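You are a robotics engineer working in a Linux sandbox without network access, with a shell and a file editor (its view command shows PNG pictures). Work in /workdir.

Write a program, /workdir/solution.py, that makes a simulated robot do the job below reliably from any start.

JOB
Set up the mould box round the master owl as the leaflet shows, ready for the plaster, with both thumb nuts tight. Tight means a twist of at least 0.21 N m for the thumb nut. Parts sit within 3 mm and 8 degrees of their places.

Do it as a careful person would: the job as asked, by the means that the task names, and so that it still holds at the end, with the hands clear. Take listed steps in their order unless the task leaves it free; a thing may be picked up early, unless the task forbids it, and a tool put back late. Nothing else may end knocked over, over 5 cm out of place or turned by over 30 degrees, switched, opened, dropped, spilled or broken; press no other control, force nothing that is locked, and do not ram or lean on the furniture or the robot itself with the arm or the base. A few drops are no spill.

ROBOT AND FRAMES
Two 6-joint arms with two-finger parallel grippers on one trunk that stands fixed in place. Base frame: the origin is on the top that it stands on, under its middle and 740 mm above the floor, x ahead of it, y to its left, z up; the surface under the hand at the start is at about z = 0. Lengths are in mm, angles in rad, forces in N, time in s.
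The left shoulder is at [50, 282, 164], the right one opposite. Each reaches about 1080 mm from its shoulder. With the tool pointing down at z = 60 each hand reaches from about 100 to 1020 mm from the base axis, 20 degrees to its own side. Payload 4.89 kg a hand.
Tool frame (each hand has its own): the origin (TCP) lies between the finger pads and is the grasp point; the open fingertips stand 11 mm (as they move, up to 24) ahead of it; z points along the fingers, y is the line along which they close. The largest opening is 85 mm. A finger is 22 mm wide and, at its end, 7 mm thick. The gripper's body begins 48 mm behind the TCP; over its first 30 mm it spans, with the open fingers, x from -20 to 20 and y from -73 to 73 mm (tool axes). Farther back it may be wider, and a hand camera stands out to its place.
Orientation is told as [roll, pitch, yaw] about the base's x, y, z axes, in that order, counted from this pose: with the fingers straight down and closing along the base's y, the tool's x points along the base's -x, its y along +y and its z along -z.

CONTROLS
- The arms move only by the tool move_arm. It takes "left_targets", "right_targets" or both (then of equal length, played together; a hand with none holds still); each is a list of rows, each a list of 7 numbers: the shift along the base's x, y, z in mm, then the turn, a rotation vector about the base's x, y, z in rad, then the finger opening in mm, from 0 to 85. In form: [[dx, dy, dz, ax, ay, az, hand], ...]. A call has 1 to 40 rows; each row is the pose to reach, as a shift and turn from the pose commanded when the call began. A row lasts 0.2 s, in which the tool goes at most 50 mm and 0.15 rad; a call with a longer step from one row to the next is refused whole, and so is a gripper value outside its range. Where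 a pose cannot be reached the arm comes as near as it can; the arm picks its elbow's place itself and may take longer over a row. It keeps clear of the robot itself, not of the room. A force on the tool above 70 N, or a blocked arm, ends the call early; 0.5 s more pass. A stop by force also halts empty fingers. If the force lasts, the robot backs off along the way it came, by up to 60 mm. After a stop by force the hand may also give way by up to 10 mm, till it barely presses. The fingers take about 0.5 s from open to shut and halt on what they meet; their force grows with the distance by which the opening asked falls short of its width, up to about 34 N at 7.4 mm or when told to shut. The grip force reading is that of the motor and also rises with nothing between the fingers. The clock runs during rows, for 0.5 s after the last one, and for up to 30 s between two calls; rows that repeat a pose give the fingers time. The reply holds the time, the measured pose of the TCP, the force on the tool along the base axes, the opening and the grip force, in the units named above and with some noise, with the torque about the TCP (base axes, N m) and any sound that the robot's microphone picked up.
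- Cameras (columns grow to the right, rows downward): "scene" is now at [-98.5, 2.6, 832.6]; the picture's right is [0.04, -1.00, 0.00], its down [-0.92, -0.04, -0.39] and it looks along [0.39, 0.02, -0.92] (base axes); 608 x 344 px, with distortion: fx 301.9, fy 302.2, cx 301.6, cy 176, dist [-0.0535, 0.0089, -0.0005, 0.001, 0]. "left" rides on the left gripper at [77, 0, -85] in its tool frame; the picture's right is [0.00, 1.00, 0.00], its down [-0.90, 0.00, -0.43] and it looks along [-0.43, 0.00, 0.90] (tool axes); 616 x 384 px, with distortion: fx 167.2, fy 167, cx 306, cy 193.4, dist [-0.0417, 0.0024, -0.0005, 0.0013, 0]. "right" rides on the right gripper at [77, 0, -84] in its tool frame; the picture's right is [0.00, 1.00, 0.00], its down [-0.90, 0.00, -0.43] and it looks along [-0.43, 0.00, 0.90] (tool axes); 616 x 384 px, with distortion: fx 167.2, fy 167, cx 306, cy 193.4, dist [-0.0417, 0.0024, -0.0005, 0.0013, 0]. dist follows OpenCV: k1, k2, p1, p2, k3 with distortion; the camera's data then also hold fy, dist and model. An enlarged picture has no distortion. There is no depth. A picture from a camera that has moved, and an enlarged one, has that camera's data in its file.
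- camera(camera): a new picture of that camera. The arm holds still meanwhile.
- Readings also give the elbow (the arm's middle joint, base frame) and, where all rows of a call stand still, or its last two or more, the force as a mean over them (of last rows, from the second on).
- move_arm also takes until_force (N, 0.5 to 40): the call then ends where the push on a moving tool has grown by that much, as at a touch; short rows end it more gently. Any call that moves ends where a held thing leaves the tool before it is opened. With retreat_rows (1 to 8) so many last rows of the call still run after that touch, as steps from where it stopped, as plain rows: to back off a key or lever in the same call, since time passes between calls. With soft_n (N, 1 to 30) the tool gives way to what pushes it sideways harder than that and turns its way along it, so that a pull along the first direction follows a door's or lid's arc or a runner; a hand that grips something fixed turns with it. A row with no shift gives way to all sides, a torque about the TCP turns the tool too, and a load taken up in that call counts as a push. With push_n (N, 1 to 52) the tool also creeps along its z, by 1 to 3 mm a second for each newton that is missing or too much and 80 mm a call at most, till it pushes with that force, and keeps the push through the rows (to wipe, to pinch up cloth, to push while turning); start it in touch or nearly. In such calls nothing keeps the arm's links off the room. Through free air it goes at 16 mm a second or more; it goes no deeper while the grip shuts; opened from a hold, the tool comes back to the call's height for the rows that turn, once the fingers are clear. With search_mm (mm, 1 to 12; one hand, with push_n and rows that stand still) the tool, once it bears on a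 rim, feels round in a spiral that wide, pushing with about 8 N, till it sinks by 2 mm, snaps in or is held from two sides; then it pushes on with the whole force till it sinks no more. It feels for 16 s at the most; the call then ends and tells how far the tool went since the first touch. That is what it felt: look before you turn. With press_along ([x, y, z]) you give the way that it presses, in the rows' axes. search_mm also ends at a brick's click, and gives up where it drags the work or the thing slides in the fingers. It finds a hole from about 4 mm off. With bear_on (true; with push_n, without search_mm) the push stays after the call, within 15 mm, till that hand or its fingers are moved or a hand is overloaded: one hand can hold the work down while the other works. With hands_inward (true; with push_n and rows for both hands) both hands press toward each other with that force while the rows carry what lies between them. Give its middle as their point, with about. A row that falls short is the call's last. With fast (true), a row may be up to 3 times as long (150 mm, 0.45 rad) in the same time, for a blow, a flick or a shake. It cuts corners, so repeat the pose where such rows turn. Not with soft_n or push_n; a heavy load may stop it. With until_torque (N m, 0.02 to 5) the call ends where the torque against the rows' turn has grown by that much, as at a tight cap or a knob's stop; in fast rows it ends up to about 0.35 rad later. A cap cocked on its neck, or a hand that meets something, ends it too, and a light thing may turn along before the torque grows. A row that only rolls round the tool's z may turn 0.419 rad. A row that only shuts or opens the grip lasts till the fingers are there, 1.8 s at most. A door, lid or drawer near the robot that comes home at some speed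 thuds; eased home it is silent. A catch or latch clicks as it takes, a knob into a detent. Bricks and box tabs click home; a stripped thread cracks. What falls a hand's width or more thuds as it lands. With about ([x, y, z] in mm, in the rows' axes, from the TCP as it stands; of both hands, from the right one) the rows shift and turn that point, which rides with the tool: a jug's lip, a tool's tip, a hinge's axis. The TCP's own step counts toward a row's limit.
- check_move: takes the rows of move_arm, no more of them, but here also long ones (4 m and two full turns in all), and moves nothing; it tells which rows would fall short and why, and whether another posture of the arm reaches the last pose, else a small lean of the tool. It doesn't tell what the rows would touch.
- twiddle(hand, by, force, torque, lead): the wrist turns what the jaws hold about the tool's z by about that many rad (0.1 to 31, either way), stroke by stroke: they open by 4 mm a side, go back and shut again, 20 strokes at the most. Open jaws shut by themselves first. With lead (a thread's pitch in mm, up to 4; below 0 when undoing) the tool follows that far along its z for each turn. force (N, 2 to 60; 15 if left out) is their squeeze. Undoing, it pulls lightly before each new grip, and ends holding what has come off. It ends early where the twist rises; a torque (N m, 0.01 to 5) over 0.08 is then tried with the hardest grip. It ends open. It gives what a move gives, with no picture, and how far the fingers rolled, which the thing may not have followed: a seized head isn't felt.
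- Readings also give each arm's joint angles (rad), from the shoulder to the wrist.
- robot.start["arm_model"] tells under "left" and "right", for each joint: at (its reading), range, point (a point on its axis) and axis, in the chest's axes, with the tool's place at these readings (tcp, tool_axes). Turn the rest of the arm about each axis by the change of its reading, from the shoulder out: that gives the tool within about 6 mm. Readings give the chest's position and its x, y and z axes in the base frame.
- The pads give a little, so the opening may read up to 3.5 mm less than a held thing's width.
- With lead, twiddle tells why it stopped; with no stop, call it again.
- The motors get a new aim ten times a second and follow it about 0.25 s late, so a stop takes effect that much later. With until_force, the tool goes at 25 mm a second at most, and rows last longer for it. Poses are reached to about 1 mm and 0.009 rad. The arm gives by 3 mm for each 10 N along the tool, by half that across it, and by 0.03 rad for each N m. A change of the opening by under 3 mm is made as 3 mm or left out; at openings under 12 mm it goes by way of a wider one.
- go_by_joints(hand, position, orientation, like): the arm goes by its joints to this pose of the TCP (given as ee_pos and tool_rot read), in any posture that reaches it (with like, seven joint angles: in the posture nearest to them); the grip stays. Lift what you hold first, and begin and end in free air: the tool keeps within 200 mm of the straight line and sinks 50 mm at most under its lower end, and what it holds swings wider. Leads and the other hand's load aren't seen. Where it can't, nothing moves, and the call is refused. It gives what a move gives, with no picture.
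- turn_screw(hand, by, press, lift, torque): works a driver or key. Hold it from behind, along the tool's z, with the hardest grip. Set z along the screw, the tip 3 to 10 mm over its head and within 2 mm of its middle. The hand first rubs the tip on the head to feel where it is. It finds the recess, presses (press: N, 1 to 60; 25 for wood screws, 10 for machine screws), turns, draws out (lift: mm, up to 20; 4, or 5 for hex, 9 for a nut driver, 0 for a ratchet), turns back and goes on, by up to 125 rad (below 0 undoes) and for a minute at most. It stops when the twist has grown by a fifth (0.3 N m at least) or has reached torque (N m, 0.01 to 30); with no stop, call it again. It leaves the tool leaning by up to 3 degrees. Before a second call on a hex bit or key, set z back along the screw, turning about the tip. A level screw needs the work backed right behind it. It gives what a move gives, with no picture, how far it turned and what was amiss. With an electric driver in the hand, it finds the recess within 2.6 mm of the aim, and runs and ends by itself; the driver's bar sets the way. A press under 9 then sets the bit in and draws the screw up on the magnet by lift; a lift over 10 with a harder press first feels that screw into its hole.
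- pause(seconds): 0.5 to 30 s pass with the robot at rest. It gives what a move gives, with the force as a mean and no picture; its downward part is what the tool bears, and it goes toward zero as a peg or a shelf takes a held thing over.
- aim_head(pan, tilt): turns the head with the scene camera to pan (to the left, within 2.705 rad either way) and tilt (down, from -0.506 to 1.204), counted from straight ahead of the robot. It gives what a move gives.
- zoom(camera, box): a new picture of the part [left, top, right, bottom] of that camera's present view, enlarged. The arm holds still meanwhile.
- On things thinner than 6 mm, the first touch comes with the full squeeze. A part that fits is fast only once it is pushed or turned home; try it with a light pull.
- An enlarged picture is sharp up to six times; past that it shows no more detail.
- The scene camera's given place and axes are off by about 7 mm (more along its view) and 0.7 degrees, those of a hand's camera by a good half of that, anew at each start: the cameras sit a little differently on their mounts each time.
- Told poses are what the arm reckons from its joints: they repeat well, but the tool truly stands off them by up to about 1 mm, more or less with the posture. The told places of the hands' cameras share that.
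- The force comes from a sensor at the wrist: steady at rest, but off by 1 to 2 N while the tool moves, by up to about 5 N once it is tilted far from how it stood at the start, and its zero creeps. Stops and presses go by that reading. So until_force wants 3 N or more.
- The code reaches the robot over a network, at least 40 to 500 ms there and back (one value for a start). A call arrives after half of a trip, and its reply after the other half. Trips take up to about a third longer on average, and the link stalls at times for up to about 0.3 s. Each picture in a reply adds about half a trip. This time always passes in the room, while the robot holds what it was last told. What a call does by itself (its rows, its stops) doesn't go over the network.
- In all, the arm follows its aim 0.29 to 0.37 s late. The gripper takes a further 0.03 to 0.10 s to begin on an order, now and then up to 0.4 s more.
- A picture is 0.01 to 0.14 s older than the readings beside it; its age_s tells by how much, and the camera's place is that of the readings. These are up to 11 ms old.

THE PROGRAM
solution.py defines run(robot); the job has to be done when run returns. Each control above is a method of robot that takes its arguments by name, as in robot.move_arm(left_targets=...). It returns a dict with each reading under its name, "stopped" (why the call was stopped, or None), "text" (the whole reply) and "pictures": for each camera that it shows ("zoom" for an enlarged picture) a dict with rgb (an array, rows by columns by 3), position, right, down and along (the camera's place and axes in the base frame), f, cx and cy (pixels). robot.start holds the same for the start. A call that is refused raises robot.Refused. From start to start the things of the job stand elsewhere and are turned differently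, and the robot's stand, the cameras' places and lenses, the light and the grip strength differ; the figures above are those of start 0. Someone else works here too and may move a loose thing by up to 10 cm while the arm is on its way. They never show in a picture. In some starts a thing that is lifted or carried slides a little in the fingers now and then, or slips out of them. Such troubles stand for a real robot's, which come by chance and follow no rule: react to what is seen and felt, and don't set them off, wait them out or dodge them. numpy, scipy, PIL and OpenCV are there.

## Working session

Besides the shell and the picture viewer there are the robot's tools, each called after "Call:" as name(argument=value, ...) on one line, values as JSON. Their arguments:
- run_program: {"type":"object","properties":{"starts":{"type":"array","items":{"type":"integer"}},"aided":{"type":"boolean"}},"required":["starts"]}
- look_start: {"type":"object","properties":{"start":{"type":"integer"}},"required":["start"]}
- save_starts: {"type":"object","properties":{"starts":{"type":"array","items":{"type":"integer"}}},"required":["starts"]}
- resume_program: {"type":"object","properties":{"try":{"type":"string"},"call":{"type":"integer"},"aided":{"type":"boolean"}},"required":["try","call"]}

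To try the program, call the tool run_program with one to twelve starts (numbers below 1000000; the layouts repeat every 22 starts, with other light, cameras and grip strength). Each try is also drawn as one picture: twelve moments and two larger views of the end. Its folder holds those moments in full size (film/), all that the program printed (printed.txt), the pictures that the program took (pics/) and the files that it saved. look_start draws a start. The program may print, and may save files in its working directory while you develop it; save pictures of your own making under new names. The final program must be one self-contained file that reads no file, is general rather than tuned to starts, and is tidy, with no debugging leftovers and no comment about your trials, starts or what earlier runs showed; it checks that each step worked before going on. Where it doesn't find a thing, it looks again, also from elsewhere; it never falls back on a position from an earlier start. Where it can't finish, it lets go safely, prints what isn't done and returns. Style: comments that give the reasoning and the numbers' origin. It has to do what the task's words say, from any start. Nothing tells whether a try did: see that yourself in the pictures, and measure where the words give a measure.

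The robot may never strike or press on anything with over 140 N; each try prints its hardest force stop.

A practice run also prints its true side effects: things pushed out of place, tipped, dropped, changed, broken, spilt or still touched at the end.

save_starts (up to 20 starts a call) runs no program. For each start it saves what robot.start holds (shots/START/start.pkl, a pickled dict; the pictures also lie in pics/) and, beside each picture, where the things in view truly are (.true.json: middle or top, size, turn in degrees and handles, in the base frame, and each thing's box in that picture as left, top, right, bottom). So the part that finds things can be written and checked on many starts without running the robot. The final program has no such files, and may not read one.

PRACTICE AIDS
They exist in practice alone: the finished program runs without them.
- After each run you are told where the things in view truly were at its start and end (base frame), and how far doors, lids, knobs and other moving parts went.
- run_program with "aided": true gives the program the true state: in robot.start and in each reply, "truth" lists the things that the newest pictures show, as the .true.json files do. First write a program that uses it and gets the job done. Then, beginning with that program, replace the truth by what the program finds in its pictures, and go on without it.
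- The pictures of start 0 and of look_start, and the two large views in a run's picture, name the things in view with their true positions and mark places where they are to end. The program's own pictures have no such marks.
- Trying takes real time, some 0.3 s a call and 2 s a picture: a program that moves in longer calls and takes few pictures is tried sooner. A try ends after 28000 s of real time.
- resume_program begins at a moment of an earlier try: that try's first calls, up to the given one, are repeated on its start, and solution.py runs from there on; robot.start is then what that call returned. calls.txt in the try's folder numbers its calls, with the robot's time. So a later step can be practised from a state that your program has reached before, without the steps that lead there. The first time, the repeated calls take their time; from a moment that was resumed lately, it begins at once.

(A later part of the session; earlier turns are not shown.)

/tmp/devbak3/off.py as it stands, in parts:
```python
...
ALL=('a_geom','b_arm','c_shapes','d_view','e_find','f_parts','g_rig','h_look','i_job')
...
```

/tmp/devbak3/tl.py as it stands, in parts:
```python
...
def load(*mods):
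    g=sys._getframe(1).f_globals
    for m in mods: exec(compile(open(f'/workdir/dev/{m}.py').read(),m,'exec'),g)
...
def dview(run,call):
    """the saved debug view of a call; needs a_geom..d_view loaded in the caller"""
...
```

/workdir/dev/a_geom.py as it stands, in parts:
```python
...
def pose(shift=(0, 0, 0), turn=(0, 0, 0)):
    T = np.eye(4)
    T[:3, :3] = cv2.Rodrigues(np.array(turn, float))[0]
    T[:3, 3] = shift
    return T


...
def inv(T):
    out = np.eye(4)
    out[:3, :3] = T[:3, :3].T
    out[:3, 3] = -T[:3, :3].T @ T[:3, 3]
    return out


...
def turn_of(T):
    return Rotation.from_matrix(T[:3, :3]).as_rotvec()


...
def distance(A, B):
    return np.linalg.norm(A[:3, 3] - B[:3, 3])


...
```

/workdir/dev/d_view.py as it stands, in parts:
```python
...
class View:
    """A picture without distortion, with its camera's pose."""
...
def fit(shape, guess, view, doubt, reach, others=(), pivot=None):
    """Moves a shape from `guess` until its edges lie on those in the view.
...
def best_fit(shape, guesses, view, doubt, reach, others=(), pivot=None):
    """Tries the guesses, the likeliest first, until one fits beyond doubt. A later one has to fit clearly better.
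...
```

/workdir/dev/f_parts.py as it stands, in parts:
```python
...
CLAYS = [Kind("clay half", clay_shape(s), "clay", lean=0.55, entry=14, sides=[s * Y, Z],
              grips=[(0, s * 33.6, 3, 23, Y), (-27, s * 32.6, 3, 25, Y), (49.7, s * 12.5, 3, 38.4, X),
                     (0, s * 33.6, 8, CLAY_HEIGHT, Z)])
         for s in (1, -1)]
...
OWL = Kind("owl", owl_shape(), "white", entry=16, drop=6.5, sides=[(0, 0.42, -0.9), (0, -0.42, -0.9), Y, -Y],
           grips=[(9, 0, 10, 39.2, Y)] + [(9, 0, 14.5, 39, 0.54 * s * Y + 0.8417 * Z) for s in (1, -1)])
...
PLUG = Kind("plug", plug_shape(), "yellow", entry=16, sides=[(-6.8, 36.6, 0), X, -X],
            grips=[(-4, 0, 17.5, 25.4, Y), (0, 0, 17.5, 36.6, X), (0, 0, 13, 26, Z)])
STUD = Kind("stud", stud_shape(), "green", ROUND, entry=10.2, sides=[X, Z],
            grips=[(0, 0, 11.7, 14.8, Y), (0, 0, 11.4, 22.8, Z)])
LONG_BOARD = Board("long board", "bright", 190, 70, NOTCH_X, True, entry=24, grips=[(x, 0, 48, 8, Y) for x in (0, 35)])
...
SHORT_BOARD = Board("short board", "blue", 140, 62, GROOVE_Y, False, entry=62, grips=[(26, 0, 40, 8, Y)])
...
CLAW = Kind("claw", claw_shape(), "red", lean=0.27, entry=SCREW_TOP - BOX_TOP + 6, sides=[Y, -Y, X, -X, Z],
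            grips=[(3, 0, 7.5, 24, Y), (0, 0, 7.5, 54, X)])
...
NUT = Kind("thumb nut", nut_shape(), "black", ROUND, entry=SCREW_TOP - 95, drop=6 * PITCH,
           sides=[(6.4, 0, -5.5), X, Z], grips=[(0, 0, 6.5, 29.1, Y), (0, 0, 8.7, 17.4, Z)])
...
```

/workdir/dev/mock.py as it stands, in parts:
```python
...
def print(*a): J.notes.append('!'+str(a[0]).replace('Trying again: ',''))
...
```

```bash
cd /workdir/dev; sed -n 105,201p c_shapes.py; sed -n '/def line(/,/^    def [a-z_]*(.*$/p' g_rig.py; cat res.sh
```

```text
        seen = seen[~self.hides(self.points[seen], eye, -0.2)]
        return self.points[seen], self.ways[seen]


# All sizes below were measured in enlarged hand-camera pictures of the parts.
# A part's origin lies under its middle, with x along its length.

PLATE_TOP, GROOVE_FLOOR, BOX_TOP, SCREW_TOP = 22.0, 14.0, 84.0, 113.6
CLAY_HEIGHT = 16.0
POST_X, GROOVE_Y, NOTCH_X, NOTCH_DEPTH = 98.0, 50.0, 74.0, 31.0
SLOT = 4.35                     # half the width of the grooves and notches; boards are 8 thick
STUD_HOLES = ((-54.0, 33.0), (50.0, 33.0))
CLAW_HOLE_X = 9.0


def base_shape():
    """The painted owl's head points to -x, which tells the base's two ends apart."""
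    pieces = [brick((-120, 120), (-78, 78), (2, PLATE_TOP))]
    lines = [ring(-38.5, 0, PLATE_TOP, 16.2, 18.15, 0.7, 2 * PI - 0.7)]
    for s in (-1, 1):
        pieces += [lathe([(9, PLATE_TOP), (9, BOX_TOP)], s * POST_X),
                   lathe([(4, BOX_TOP), (4, SCREW_TOP - 1), (3, SCREW_TOP)], s * POST_X)]
        groove = np.array([(1, 1), (-1, 1), (-1, -1), (1, -1), (1, 1)]) * (95.5, SLOT) + (0, s * GROOVE_Y)
        lines += [np.c_[groove, np.full(5, PLATE_TOP)],
                  ring(-1.4, 0, PLATE_TOP, 28.05, 20.55, s * 0.7, s * 2.5, 13),
                  ring(26, s * 12.55, PLATE_TOP, 5, 10.25, -s * 1.2, s * 2.8, 13)]
    return Shape(pieces, [(line, UP) for line in lines], step=3.0)


def clay_shape(side):
    """The half that lies at +y (side 1) or -y. Its origin is that of the whole bed.
    The outline is cut into convex slices where its inner edge turns inward."""
    inner = [[(-69, 0.3), (-55.3, 0.3), (-51.8, 13)], [(-51.8, 13), (-44, 19.2)],
             [(-44, 19.2), (-27, 20), (-13, 21.6)], [(-13, 21.6), (12.2, 22.6), (18.2, 25.6)],
             [(18.2, 25.6), (30.4, 25.6)], [(30.4, 25.6), (30.9, 8.9), (69, 16)]]
    flip = np.array([1, side, 1])
    pieces = [prism(edge + [(edge[-1][0], 45.1), (edge[0][0], 45.1)], 0, CLAY_HEIGHT) * flip for edge in inner]
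    lines = [(ring(x, y, CLAY_HEIGHT, 4.8) * flip, UP) for x, y in STUD_HOLES]
    lines += [(ring(x, 34, z, 3.4) * flip, way) for x in (-25, 20) for z, way in ((CLAY_HEIGHT, UP), (0, -UP))]
    return Shape(pieces, lines, step=2.0)


def board_shape(length, height, notch_at, notches_up):
    """A board with two notches whose mouths flare. Its outline is given as (x, depth from the notched edge)."""
    end, inner, outer = length / 2, notch_at - SLOT, notch_at + SLOT
    outlines = [[(x, depth) for x in (-end, end) for depth in (NOTCH_DEPTH, height)],
                [(s * x, depth) for s in (-1, 1) for x, depth in ((inner, NOTCH_DEPTH), (inner, 2), (inner - 1.5, 0))]]
    tooth = [(outer, NOTCH_DEPTH), (outer, 2), (outer + 1.5, 0), (end, 0), (end, NOTCH_DEPTH)]
    outlines += [[(s * x, depth) for x, depth in tooth] for s in (-1, 1)]
    edge, inward = (height, -1) if notches_up else (0, 1)
    return Shape([np.array([(x, y, edge + inward * depth) for x, depth in outline for y in (-4.1, 4.1)])
                  for outline in outlines], step=2.0)


def owl_shape():
    """It lies on its flat back: head at -x, body, beak and two feet."""
    eggs = [egg((-25.5, 0, 15.3), (15.3, 17.5, 16.3)), egg((10, 0, 14.5), (25.5, 20.2, 19), 2.3),
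            egg((-19.6, 0, 29.5), (3.8, 8.4, 9.5))]
    eggs += [egg((37.7, s * 12.4, 24), (5.2, 6.2, 11), roll=-s * 0.68) for s in (-1, 1)]
    return Shape([np.maximum(points, (-np.inf, -np.inf, 0)) for points in eggs], step=3.0, rounded=True)


def plug_shape():
    return Shape([prism([(-18.3, -8), (18.3, -14.8), (18.3, 14.8), (-18.3, 8)], 0, 26)])


def stud_shape():
    return Shape([lathe([(3.3, 0), (4.4, 1.9), (4.4, 10.2)]),
                  lathe([(7.4, 10.2), (7.2, 18.8), (5.5, 22.8)])], step=1.0)


def claw_shape():
    """A bar on two feet; the toe that hooks over the short board is at -x."""
    return Shape([brick((-26.9, 26.9), (-11.9, 11.9), (6, 17))]
                 + [brick((s * 20.1, s * 26.9), (-11.9, 11.9), (0, 6)) for s in (-1, 1)],
                 [(ring(CLAW_HOLE_X, 0, 17, 4.8), UP), (ring(CLAW_HOLE_X, 0, 6, 4.8), -UP)])


def nut_shape():
    """A chamfered knob with twelve lobes, on a boss. Every other lobe belongs to one convex piece."""
    turns = np.arange(12)[:, None] * PI / 6 + np.linspace(0, PI / 6, 7)
    lobes = (14.5 - 0.5 * np.cos(12 * turns))[..., None] * np.dstack([np.cos(turns), np.sin(turns)])
    halves = [np.vstack(lobes[i::2]) for i in (0, 1)]
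    return Shape([lathe([(9, 0), (9, 5.3)])]
                 + [np.vstack([prism(half, 6.4, 16.3), prism(0.94 * half, 5.3, 17.4)]) for half in halves],
                 [(ring(0, 0, 17.4, 4.3, n=49), UP), (ring(0, 0, 0, 4.3, n=49), -UP)])


def leaflet_shape():
    """A panel on a prop, leaning back by 31 degrees; its origin is the middle of its foot."""
    shape = Shape([np.array([(x, y, z) for x in (-210, 210) for y, z in ((0, 3), (160, 265), (193, 3))])], step=5.0)
    shape.boxes = moved(pose(turn=(-np.radians(31), 0, 0)), [box((-210, 210), (0, 160), (0, 310))])
    return shape


def joined(*placed, step):
    return Shape([apply(T, piece) for shape, T in placed for piece in shape.pieces], step=step)
    def line(self, arm, goal, step=40.0, **options):
        rows = int(max(distance(arm.tool, goal) / step, angle(arm.tool, goal) / 0.13)) + 1
        return self.follow(arm, [blend(arm.tool, goal, i / rows) for i in range(1, rows + 1)] + [goal], **options)

    def arrive(self, arm, goal, reply):
#!/bin/bash
# res.sh RUN CALL [extra files]: build a debug program that resumes from a saved state
f=$(ls /workdir/runs/$1*/state_$(printf %03d $2).pkl); echo "RESUME = '$f'" > /tmp/res.py; shift; shift; /workdir/dev/build.sh z_debug.py /tmp/res.py "$@"; echo $f
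```

```bash
cd /workdir/dev; sed -n 1,80p z_debug.py | cut -c1-260; cat tl.py | head -40
```

```text
# ---- development only ----
import pickle, time, traceback, os
from PIL import Image
np.set_printoptions(precision=2, suppress=True, linewidth=170)
DBG = dict(n=0, calls=0, t=0.0, job=None, pics=0, edges=0, cpu=0)
def rel(A, B):
    D = inv(A) @ B
    return '(%.2f %.2f %.2f | %.0f %.0f %.0f)' % (*D[:3, 3], *(1000 * turn_of(D)))
def log(*a):
    with open('log.txt', 'a') as f: print('[%d %.0fs]' % (DBG['calls'], DBG['t']), *a, file=f)
def say(*a): log(*a); print('[%d]' % DBG['calls'], *a, flush=True)
class Spy:
    def __init__(self, robot): self.robot, self.start, self.Refused = robot, robot.start, robot.Refused
    def __getattr__(self, control): return lambda **k: call(self.robot, control, **k)
_rig_init = Rig.__init__
def rig_init(self, robot): _rig_init(self, Spy(robot)); DBG['job'] = self
Rig.__init__ = rig_init
def call(robot, control, **k):
    try: r = getattr(robot, control)(**k)
    except robot.Refused as e: log('REFUSED', control, e); raise
    finally: DBG['calls'] += 1
    DBG['t'] = r.get('time', DBG['t']); DBG['reply'] = r
    opts = {a: b for a, b in k.items() if 'targets' not in a}
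    if control == 'check_move':
        if 'every row' not in r['text']: log('CHECK_MOVE', len(next(iter(k.values()))), r['text'][:250])
    elif control not in ('zoom', 'camera', 'aim_head'):
        hand = k.get('hand') or ('left' if 'left_targets' in k else 'right')
        extra = [l for l in r['text'].split('\n') if not l.startswith(('left_', 'right_', 'time', 'chest', 'head')) and 'joints allow' not in l and 'so far' not in l and l.strip()]
        if opts or r['stopped'] or extra:
            log('    ', control, opts, 'z %.2f' % r[hand + '_ee_pos'][2], 'F', r[hand + '_force'], 'M', r[hand + '_ft_torque'], 'w', r[hand + '_grip_width'], '|', ' / '.join(extra).replace('; the commanded pose', '#').split('#')[0].replace('the force on the to
    return r
def wrap(cls, name, after=None, before=None):
    f = getattr(cls, name, None)
    if f is None: return
    def g(self, *a, **k):
        s = before(self, *a, **k) if before else None
        t = time.process_time(); r = None
        try:
            r = f(self, *a, **k); return r
        finally:
            DBG['cpu'] = time.process_time() - t
            if after:
                try: after(self, s, r, *a, **k)
                except Exception as e: log('debug hook', name, repr(e))
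    setattr(cls, name, g)
def snap(self, name, things, view=None):
    view = view or DBG['view']; im = view.rgb.copy(); DBG['pics'] += 1
    im[view.blocked] = im[view.blocked] * 0.8 + (0, 0, 40)
    for t in things:
        if t.T is not None:
            for u in view.project(apply(t.T, visible_edges(t.kind.shape, t.T, view, self.occluders(t))[0])):
                cv2.circle(im, tuple(int(x * 8) for x in u), 5, (255, 0, 255), -1, cv2.LINE_AA, 3)
    n = 'd%03d_%s' % (DBG['calls'], name.replace(' ', '_'))
    Image.fromarray(im).save(n + '.jpg', quality=85)
    if view.size[0] < 700:
        pickle.dump(dict(png=cv2.imencode('.jpg', view.rgb[..., ::-1], [cv2.IMWRITE_JPEG_QUALITY, 97])[1], T=view.T, f=view.f, centre=view.centre, blocked=np.packbits(view.blocked), things=[(t.kind.name, t.T) for t in self.things], before=DBG.get('before'),
                     focus=[self.things.index(t) for t in things], arms={h: (a.tool, a.q, a.width, a.grip) for h, a in self.arms.items()}), open(n + '.pkl', 'wb'))
def keep(self, s, r, *a, **k): DBG['view'] = r; DBG['before'] = [t.T for t in self.things]
wrap(Rig, 'hand_view', keep); wrap(Rig, 'scene_view', keep)
_best_fit = best_fit
def best_fit(*a, **k):
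    r = _best_fit(*a, **k); DBG['edges'] = r[1]; return r
_spot = spot
def spot(*a, **k):
    r = _spot(*a, **k); DBG['edges'] = r[0][0] if r else 0; return r
_lsq = least_squares
def least_squares(*a, **k):
    r = _lsq(*a, **k); log('calib', r.x[:3], 1000 * r.x[3:6], 'tilt', 1000 * r.x[8:10], 'rms %.2f max %.2f n %d' % (r.fun[:-8].std(), np.abs(r.fun[:-8]).max(), len(r.fun) // 24)); return r
def a_survey(self, s, r, view):
    new = [t for t in s if t.T is not None]
    log('survey %.1fs' % DBG['cpu'], 'found', [(t.kind.name, *t.T[:2, 3].round().astype(int).tolist()) for t in new] if len(new) < 6 else len(new), 'missing', [t.kind.name for t in self.missing()]); snap(self, 'survey', new)
wrap(Looker, 'survey', a_survey, lambda self, v: self.missing())
wrap(Looker, 'look_at', None, lambda self, t: log('look_at', t))
wrap(Looker, 'align_scene', lambda self, s, r, *a: log('table', self.table.ravel(), 'base', self.base.T[:2, 3], np.degrees(yaw_of(self.base.T)).round(1)))
def a_sight(self, s, r, arm, t):
    log('  sight', t.kind.name, 'LOST' if t.T is None else rel(s, t.T) + str(-t.T[2, :3]), 'q %.2f' % DBG['edges']); snap(self, 'sight_' + t.kind.name, [t])
wrap(Looker, 'sight', a_sight, lambda self, arm, t: t.T)
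def a_base(self, s, r, arm, *a):
    log('  base', rel(s, self.base.T), 'z %.2f e %.2f' % (self.base.T[2, 3], DBG['edges'])); snap(self, 'base', [self.base] + [p for p in self.parts if p.done])
import pickle,sys,glob,time
from PIL import Image
def load(*mods):
    g=sys._getframe(1).f_globals
    for m in mods: exec(compile(open(f'/workdir/dev/{m}.py').read(),m,'exec'),g)
def sheet(ims,cols,path='/tmp/a.png',sc=1):
    import numpy as np,cv2
    h=max(i.shape[0] for i in ims);w=max(i.shape[1] for i in ims);rows=(len(ims)+cols-1)//cols
    W=np.zeros((h*rows,w*cols,3),np.uint8)
    for k,i in enumerate(ims): W[k//cols*h:k//cols*h+i.shape[0],k%cols*w:k%cols*w+i.shape[1]]=i
    Image.fromarray(cv2.resize(W,None,fx=sc,fy=sc,interpolation=cv2.INTER_AREA)).save(path)
def dots(im,uv,c=(255,0,255)):
    import numpy as np,cv2
    for u in uv: cv2.circle(im,tuple(int(round(x*8)) for x in np.clip(u,-1e4,1e4)),6,c,-1,cv2.LINE_AA,3)
def dview(run,call):
    """the saved debug view of a call; needs a_geom..d_view loaded in the caller"""
    import numpy as np,cv2
    g=sys._getframe(1).f_globals
    f=sorted(glob.glob(f'/workdir/runs/{run}*/d{call:03d}_*.pkl'))[0]; d=pickle.load(open(f,'rb'))
    v=g['View'](cv2.imdecode(d['png'],1)[...,::-1].copy(),d['T'],d['f'],d['centre']+0.5)
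    v.blocked=np.unpackbits(d['blocked'])[:v.blocked.size].reshape(v.blocked.shape)>0
    return v,d
```

```bash
cd /workdir/dev; cat > /tmp/hb.py <<'E'
from off import *
load(*ALL)
import re
rows=[]
for run in sorted(glob.glob('/workdir/runs/04[1-8]*')+glob.glob('/workdir/runs/026*')):
    fs=sorted(glob.glob(run+'/d*_held_long_board.pkl'))
    cs=[int(f.split('/')[-1][1:4]) for f in fs]
    for c in cs:
        if c+3 not in cs: continue
        out=[]
        try: vs=[dview(run.split('/')[-1],k) for k in (c,c+3)]
        except Exception as e: continue
        d=vs[0][1]; i=d['focus'][0]
        if d.get('before') is None: continue
        h=min(d['arms'],key=lambda h:distance(d['arms'][h][0],d['things'][i][1]))
        g0=inv(d['arms'][h][0])@d['before'][i]
        for sw in (0.025,0.012,0.006):
            g=g0
            for v,d in vs:
                tool=d['arms'][h][0]
                T,e=best_fit(LONG_BOARD.shape,[tool@g],v,(1.5,.5,.6,.005,sw,.012),2.5,(),tool); g=inv(tool)@T
                D=g@inv(g0); out+=[D[0,3],D[2,3],1000*turn_of(D)[1],e]
        rows.append(out); 
        if max(abs(out[2]),abs(out[6]))>14: print(run[-11:],c,' | '.join('%5.1f %5.1f %4.0f %.2f'%tuple(out[k:k+4]) for k in (0,4,12,20)))
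R=np.array(rows); print(len(R)); print(R.std(0).reshape(3,2,4)); print(R.mean(0).reshape(3,2,4))
E
PYTHONPATH=.:$PYTHONPATH python /tmp/hb.py
```

```text
026_start27 305  -0.4   1.1   45 0.98 |  -0.5   0.9   46 1.00 |  -0.5   0.8   45 1.00 |  -0.3  -0.6   24 1.00
026_start33 283   1.7   0.8  -22 0.93 |   2.2   0.8  -26 0.92 |   2.2   0.7  -23 0.93 |   2.1   0.2  -15 0.87
043_start67 299   0.3   1.4  -14 0.95 |   0.2   2.0   -7 0.96 |   0.2   2.0   -7 0.96 |   0.1   2.1   -5 0.97
044_start55 259   0.8   0.6   20 1.00 |   0.4   1.0   23 1.00 |   0.4   0.8   20 1.00 |   0.5   0.3   10 1.00
048_start74 356  -0.3   0.3  -73 0.66 |  -2.0   1.6  -27 0.96 |  -1.9   2.0  -12 0.89 |  -0.5   2.2  -17 0.70
048_start74 437   0.2  -0.5  -54 0.84 |   0.5  -1.0  -67 0.84 |   0.4  -1.1  -54 0.94 |   0.2  -0.3  -22 0.81
67
[[[ 0.68  0.33 13.74  0.05]
  [ 0.69  0.51 12.44  0.04]]

 [[ 0.68  0.31  8.47  0.05]
  [ 0.69  0.52 10.59  0.04]]

 [[ 0.67  0.33  3.67  0.05]
  [ 0.63  0.52  6.04  0.05]]]
[[[ 0.24  0.12 -0.9   0.96]
  [ 0.19  0.16  0.93  0.96]]

 [[ 0.24  0.11 -0.34  0.96]
  [ 0.19  0.15  1.05  0.97]]

 [[ 0.24  0.1   0.07  0.95]
  [ 0.22  0.1   0.57  0.96]]]
```

```bash
cd /workdir/dev; sed -n '/def hand_view/,/^    def [a-z_]*(.*$/p' g_rig.py; cat > /tmp/hb2.py <<'E'
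from off import *
load(*ALL)
def pngview(run,c):
    v,d=dview(run,c)
    r=sorted(glob.glob(f'/workdir/runs/{run}*'))[0]
    best=None
    for f in glob.glob(r+'/pics/*_zoom.png'):
        n=int(f.split('/')[-1][:3])
        if abs(n-c)<=1:
            im=np.array(Image.open(f).convert('RGB'))
            if im.shape==v.rgb.shape:
                e=np.abs(im.astype(float)-v.rgb).mean()
                if best is None or e<best[0]: best=(e,im)
    if best and best[0]<4:
        w=View(best[1],d['T'],d['f'],d['centre']+0.5); w.blocked=v.blocked; v=w
    else: print('no png',run,c,best and best[0])
    return v,d
for run,c in (('048_start74',317),('048_start74',356),('048_start74',359),('026_start27',265),('026_start31',273),('026_start33',283),('026_start33',312)):
    v,d=pngview(run,c); i=d['focus'][0]
    h=min(d['arms'],key=lambda h:distance(d['arms'][h][0],d['things'][i][1])); tool=d['arms'][h][0]
    g0=inv(tool)@d['before'][i]
    for sw in (0.025,0.012,0.006):
      s=''
      for s0 in (0,0.035,-0.035):
        T,e=fit(LONG_BOARD.shape,tool@pose(turn=(0,s0,0))@g0,v,(1.5,.5,.6,.005,sw,.012),2.5,(),tool)
        D=inv(tool)@T@inv(g0); s+=' | %5.1f %5.1f %4.0f %.2f'%(D[0,3],D[2,3],1000*turn_of(D)[1],e)
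      print(run,c,sw,s)
E
PYTHONPATH=.:$PYTHONPATH python /tmp/hb2.py
```

```text
    def hand_view(self, arm, points):
        """An enlarged picture of those of the points that the gripper does not hide."""
        camera = arm.tool @ arm.camera @ arm.mount
        whole = self.block_robot(View(arm.lens["rgb"], camera, arm.lens["f"], (arm.lens["cx"], arm.lens["cy"])), 0.004)
        shown = whole.at(~whole.blocked, points)
        picture, = self.zoom(arm.hand, arm.lens, camera, points[shown] if shown.any() else points)
        view = View(picture["rgb"], camera_pose(picture) @ arm.mount, picture["f"], (picture["cx"], picture["cy"]))
        return self.block_robot(view, 0.004)

    def scene_view(self, points):
no png 048_start74 317 47.94123798279642
048_start74 317 0.025  |   0.1  -0.0    5 0.80 |   0.1   0.1    9 0.80 |   0.1  -0.2    2 0.80
048_start74 317 0.012  |   0.1  -0.1    4 0.80 |   0.0   0.3   16 0.79 |   0.2  -0.5   -8 0.80
048_start74 317 0.006  |   0.1  -0.2    2 0.80 |  -0.0   0.7   26 0.79 |   0.4  -0.8  -23 0.80
no png 048_start74 356 46.285316523303536
048_start74 356 0.025  |  -0.3   0.3  -73 0.66 |  -0.4   0.4  -65 0.68 |  -0.3   0.3  -73 0.67
048_start74 356 0.012  |  -0.8   0.8  -35 0.69 |  -2.2   1.6   -0 0.95 |  -0.5   0.4  -60 0.57
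048_start74 356 0.006  |  -0.5   1.3  -10 0.75 |  -2.3   2.0   25 0.73 |  -1.2   0.8  -39 0.66
no png 048_start74 359 None
048_start74 359 0.025  |   0.1   1.3   -6 0.99 |  -0.0   1.5   -4 0.98 |   0.1   1.2   -8 0.99
048_start74 359 0.012  |   0.0   1.3   -6 0.99 |  -0.1   1.8   10 0.93 |   0.2   1.1  -13 0.97
048_start74 359 0.006  |  -0.0   1.6   -3 0.98 |  -0.2   2.0   24 0.87 |   0.4   0.8  -26 0.95
no png 026_start27 265 37.851779389441724
026_start27 265 0.025  |   0.1   0.6   -3 0.69 |   1.2   1.1    2 0.82 |  -0.1   0.8   -5 0.70
026_start27 265 0.012  |   0.2   0.6   -3 0.63 |   1.2   1.9   15 0.89 |  -0.1   1.0  -11 0.70
026_start27 265 0.006  |   0.4   0.5   -3 0.63 |   1.1   1.5   23 0.83 |   0.0   0.3  -31 0.64
no png 026_start31 273 None
026_start31 273 0.025  |   0.4   0.1   -3 0.85 |   0.3   0.2    0 0.84 |   0.4  -0.1   -7 0.85
026_start31 273 0.012  |   0.4   0.1   -2 0.85 |   0.3   0.6   10 0.84 |   0.4  -0.3  -14 0.84
026_start31 273 0.006  |   0.3   0.2   -1 0.85 |   0.2   1.2   23 0.78 |   0.6  -0.6  -25 0.85
no png 026_start33 283 45.17761848541069
026_start33 283 0.025  |   1.7   0.8  -22 0.93 |   1.3   2.0   12 0.87 |  -0.1   0.1  -23 0.51
026_start33 283 0.012  |   1.6   0.5  -17 0.88 |   1.3   1.8   17 0.84 |  -0.1  -0.1  -31 0.53
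026_start33 283 0.006  |   1.5   0.1   -8 0.85 |   1.2   1.3   26 0.78 |  -0.1  -0.1  -34 0.54
no png 026_start33 312 38.165989205599594
026_start33 312 0.025  |   0.7  -0.3    4 0.51 |   2.3  -0.2    1 0.91 |   0.4  -0.6  -11 0.50
026_start33 312 0.012  |   0.7  -0.3    3 0.49 |   2.3  -0.2    4 0.91 |   0.6  -0.8  -24 0.59
026_start33 312 0.006  |   0.7  -0.3    1 0.49 |   2.1   0.1   19 0.85 |   0.7  -0.8  -31 0.62
```

```bash
cd /workdir/dev; cat > /tmp/hb3.py <<'E'
from off import *
load(*ALL)
K={k.name:k for k in (OWL,PLUG,STUD,LONG_BOARD,SHORT_BOARD,CLAW,NUT)}
n=0
for run in sorted(glob.glob('/workdir/runs/0[2-4]*')):
    name=run.split('/')[-1]
    if name<'026': continue
    for f in sorted(glob.glob(run+'/d*_held_*.pkl')):
        c=int(f.split('/')[-1][1:4])
        try: v,d=dview(name,c)
        except Exception as e: continue
        i=d['focus'][0]
        if d.get('before') is None or d['before'][i] is None: continue
        kind=K.get(d['things'][i][0]) or CLAYS[i-4]
        h=min(d['arms'],key=lambda h:distance(d['arms'][h][0],d['things'][i][1])); tool=d['arms'][h][0]
        if distance(tool,d['T'])>125: continue
        g0=inv(tool)@d['before'][i]; n+=1
        doubt=(1.5, 0.5, 0.6, 0.005, 0.025, 0.1 if kind is NUT else 0.012)
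        res=[]
        for sw in ((0,),(0,.15,-.15)):
            slips=[pose((x,0,z),(0,s,0)) for z in (0,4,8) for x in (0,4,-4,8,-8) for s in sw]
            T,e=best_fit(kind.shape,[tool@s@g0 for s in slips],v,doubt,2.5,(),tool)
            D=inv(tool)@T@inv(g0); res.append((D[0,3],D[2,3],1000*turn_of(D)[1],e))
            if e>0.85 and np.abs(res[0][:2]).max()<1: break
        if len(res)>1 and np.abs(np.subtract(*res)).max()>0.01: print(name,c,kind.name,' | '.join('%5.1f %5.1f %4.0f %.2f'%r for r in res),flush=True)
print(n)
E
PYTHONPATH=.:$PYTHONPATH timeout 550 python /tmp/hb3.py
```

```text
026_start31 273 long board   0.4   0.1   -3 0.85 |   0.7  -1.1  -41 0.91
026_start33 109 clay half  -2.7  -1.5  223 0.38 |  -8.2  -1.3  285 0.61
027_start28 446 short board   2.5   2.9   22 0.94 |   0.0   3.1   73 0.94
027_start28 449 short board   0.2   2.3    6 0.88 |   2.9  -1.4  -63 0.88
029_start28 535 short board   4.0  -0.8   26 0.68 |   8.4   7.5  149 0.99
034_start32 376 short board  -0.6   3.5   45 0.87 |   0.4  -1.2  -36 1.00
035_start23 339 long board   0.4   0.2    2 0.78 |  -1.2  -0.3   -7 0.98
035_start23 393 short board   9.8   6.9   48 0.81 |   3.7  -3.0  -66 0.88
041_start46 78 clay half   3.1   3.2   10 0.99 |   3.0   3.2   13 1.00
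042_start50 432 short board   0.9   0.4    9 0.79 |   0.6   3.9   73 0.89
048_start74 356 long board  -1.0   7.8   13 0.83 |  -2.3   2.1    7 0.89
048_start74 440 long board   0.2  -0.6  -13 0.84 |   0.1  -0.7   15 0.93
1188
```

```bash
cd /workdir/dev; cat mock.py | cut -c1-240 | sed -n 1,60p; timeout 500 python mtop.py '[204]' | tail -3
```

```text
# whole runs against a stand-in robot with perfect vision: finds dead ends of the planner
from off import *
import collections, traceback
load(*ALL)
LAY=[pickle.load(open(f'/workdir/dev/lay_{s}.pkl','rb')) for s in range(12)]
SHOTS=collections.defaultdict(list)
for f in glob.glob('/workdir/shots/*/start.pkl'): SHOTS[int(f.split('/')[-2])%22].append(f)
FEET=[l for h in SIDE for l in capsules(h,np.zeros(6))[:1]]
_print=print
class Sim(Job):
    def __init__(self,seed):
        rng=self.rng=np.random.default_rng(seed); s=self.s=seed%12
        class R: start=pickle.load(open(sorted(SHOTS[s])[rng.integers(len(SHOTS[s]))],'rb')); Refused=KeyError
        super().__init__(R()); self.notes=[]; self.calls=0; self.true_table=LAY[s]['table']; self.set_table(*self.true_table)
        for t,T in zip(self.things,LAY[s]['T']): t.T=None if t in self.parts else T
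        self.block.T=None
        for t in (self.base,self.rack):
            T0=t.T
            for _ in range(100):
                self.place(t,T0@flat(*rng.normal(0,12,2),rng.normal(0,.15)))
                if self.roomy(t,15,12): break
            else: self.place(t,T0)
        for t in [self.block]+[p for p in self.parts if p.kind not in BOARDS]:
            pool=[L['T'][i] for L in LAY for i,o in enumerate(self.things) if o.kind.name==t.kind.name]
            while True:
                T=pool[rng.integers(len(pool))]; m=apply(T,t.kind.shape.middle)*(1,1,0)+(*rng.normal(0,25,2),0)
                t.T=flat(*m[:2],yaw_of(T) if t is self.block else rng.uniform(0,7))@flat(*-t.kind.shape.middle[:2])
                if self.roomy(t,17,27): break
        self.truth={t:t.T for t in self.things}
        for t in self.things: t.T=None
        self.moved=self.parts[rng.integers(16)] if rng.random()<.7 else None
        self.slip=self.parts[rng.integers(16)] if rng.random()<.7 else None
        self.late=rng.random()<.4
    def roomy(self,t,gap,room_gap,foot=119):
        pts=np.vstack([apply(o.T,o.kind.shape.points[::5]) for o in [t]+self.riders(t)]); B=np.c_[pts,np.zeros(len(pts))][None]
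        room=Boxes(self.walls+MAST+moved(self.leaflet.T,LEAFLET.shape.boxes))
        things=Boxes([b for o in self.placed(t) if o.host is not t and o.kind is not LEAFLET for b in moved(o.T,o.kind.shape.boxes)])
        return (things.gap(B)[0]>gap and room.gap(B)[0]>room_gap and np.linalg.norm(np.abs(t.middle[:2])-np.abs(ARM_FOOT[:2]))>foot and link_gap(B,FEET)[0]>min(gap,20)
                and (pts[:,:2]>self.true_table[0]+25).all())
    def scatter(self,part,at,low,high,rest,gap):
        keep=part.T,part.host; part.host=None
        for i in range(400):
            w,d=self.rng.uniform(0,7),self.rng.uniform(low,high+i)
            part.T=flat(at[0]+d*np.cos(w),at[1]+d*np.sin(w),self.rng.uniform(0,7))@flat(*-apply(rest,part.kind.shape.middle)[:2])@rest
            if self.roomy(part,gap,gap+10): break
        self.truth[part]=part.T; part.T,part.host=keep
    def someone(self,part):
        if part is self.moved and part.kind not in BOARDS and on_table(part):
            self.moved=None; self.scatter(part,part.middle,50,100,part.kind.rests[int(part.kind is STUD)],15); self.notes.append('moved '+part.kind.name)
    def call(self,control,**k):
        self.calls+=1
        if control=='check_move': return dict(text='')
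        if control=='twiddle': self.arms[k['hand']].width=44; return dict(text='torque asked')
        if control!='move_arm': return {}
        hand='left' if 'left_targets' in k else 'right'; arm=self.arms[hand]; start=arm.tool; stopped=None
        for row in k[hand+'_targets']:
            T=pose(start[:3,3]+row[:3],row[3:6])@pose(turn=turn_of(start)); q=joints_for(hand,T)[0]
            if np.isnan(q).any(): self.notes.append('out of range'); q=arm.q
            if arm.held and 'until_force' in k and T[2,3]<arm.tool[2,3]-.1:
                P=T@arm.grip; part=arm.held; floor=(self.seat_of(part)[2,3]+part.kind.drop-P[2,3]) if distance(P,self.seat_of(part))<20 else -apply(P,part.kind.shape.cloud)[:,2].min()
```

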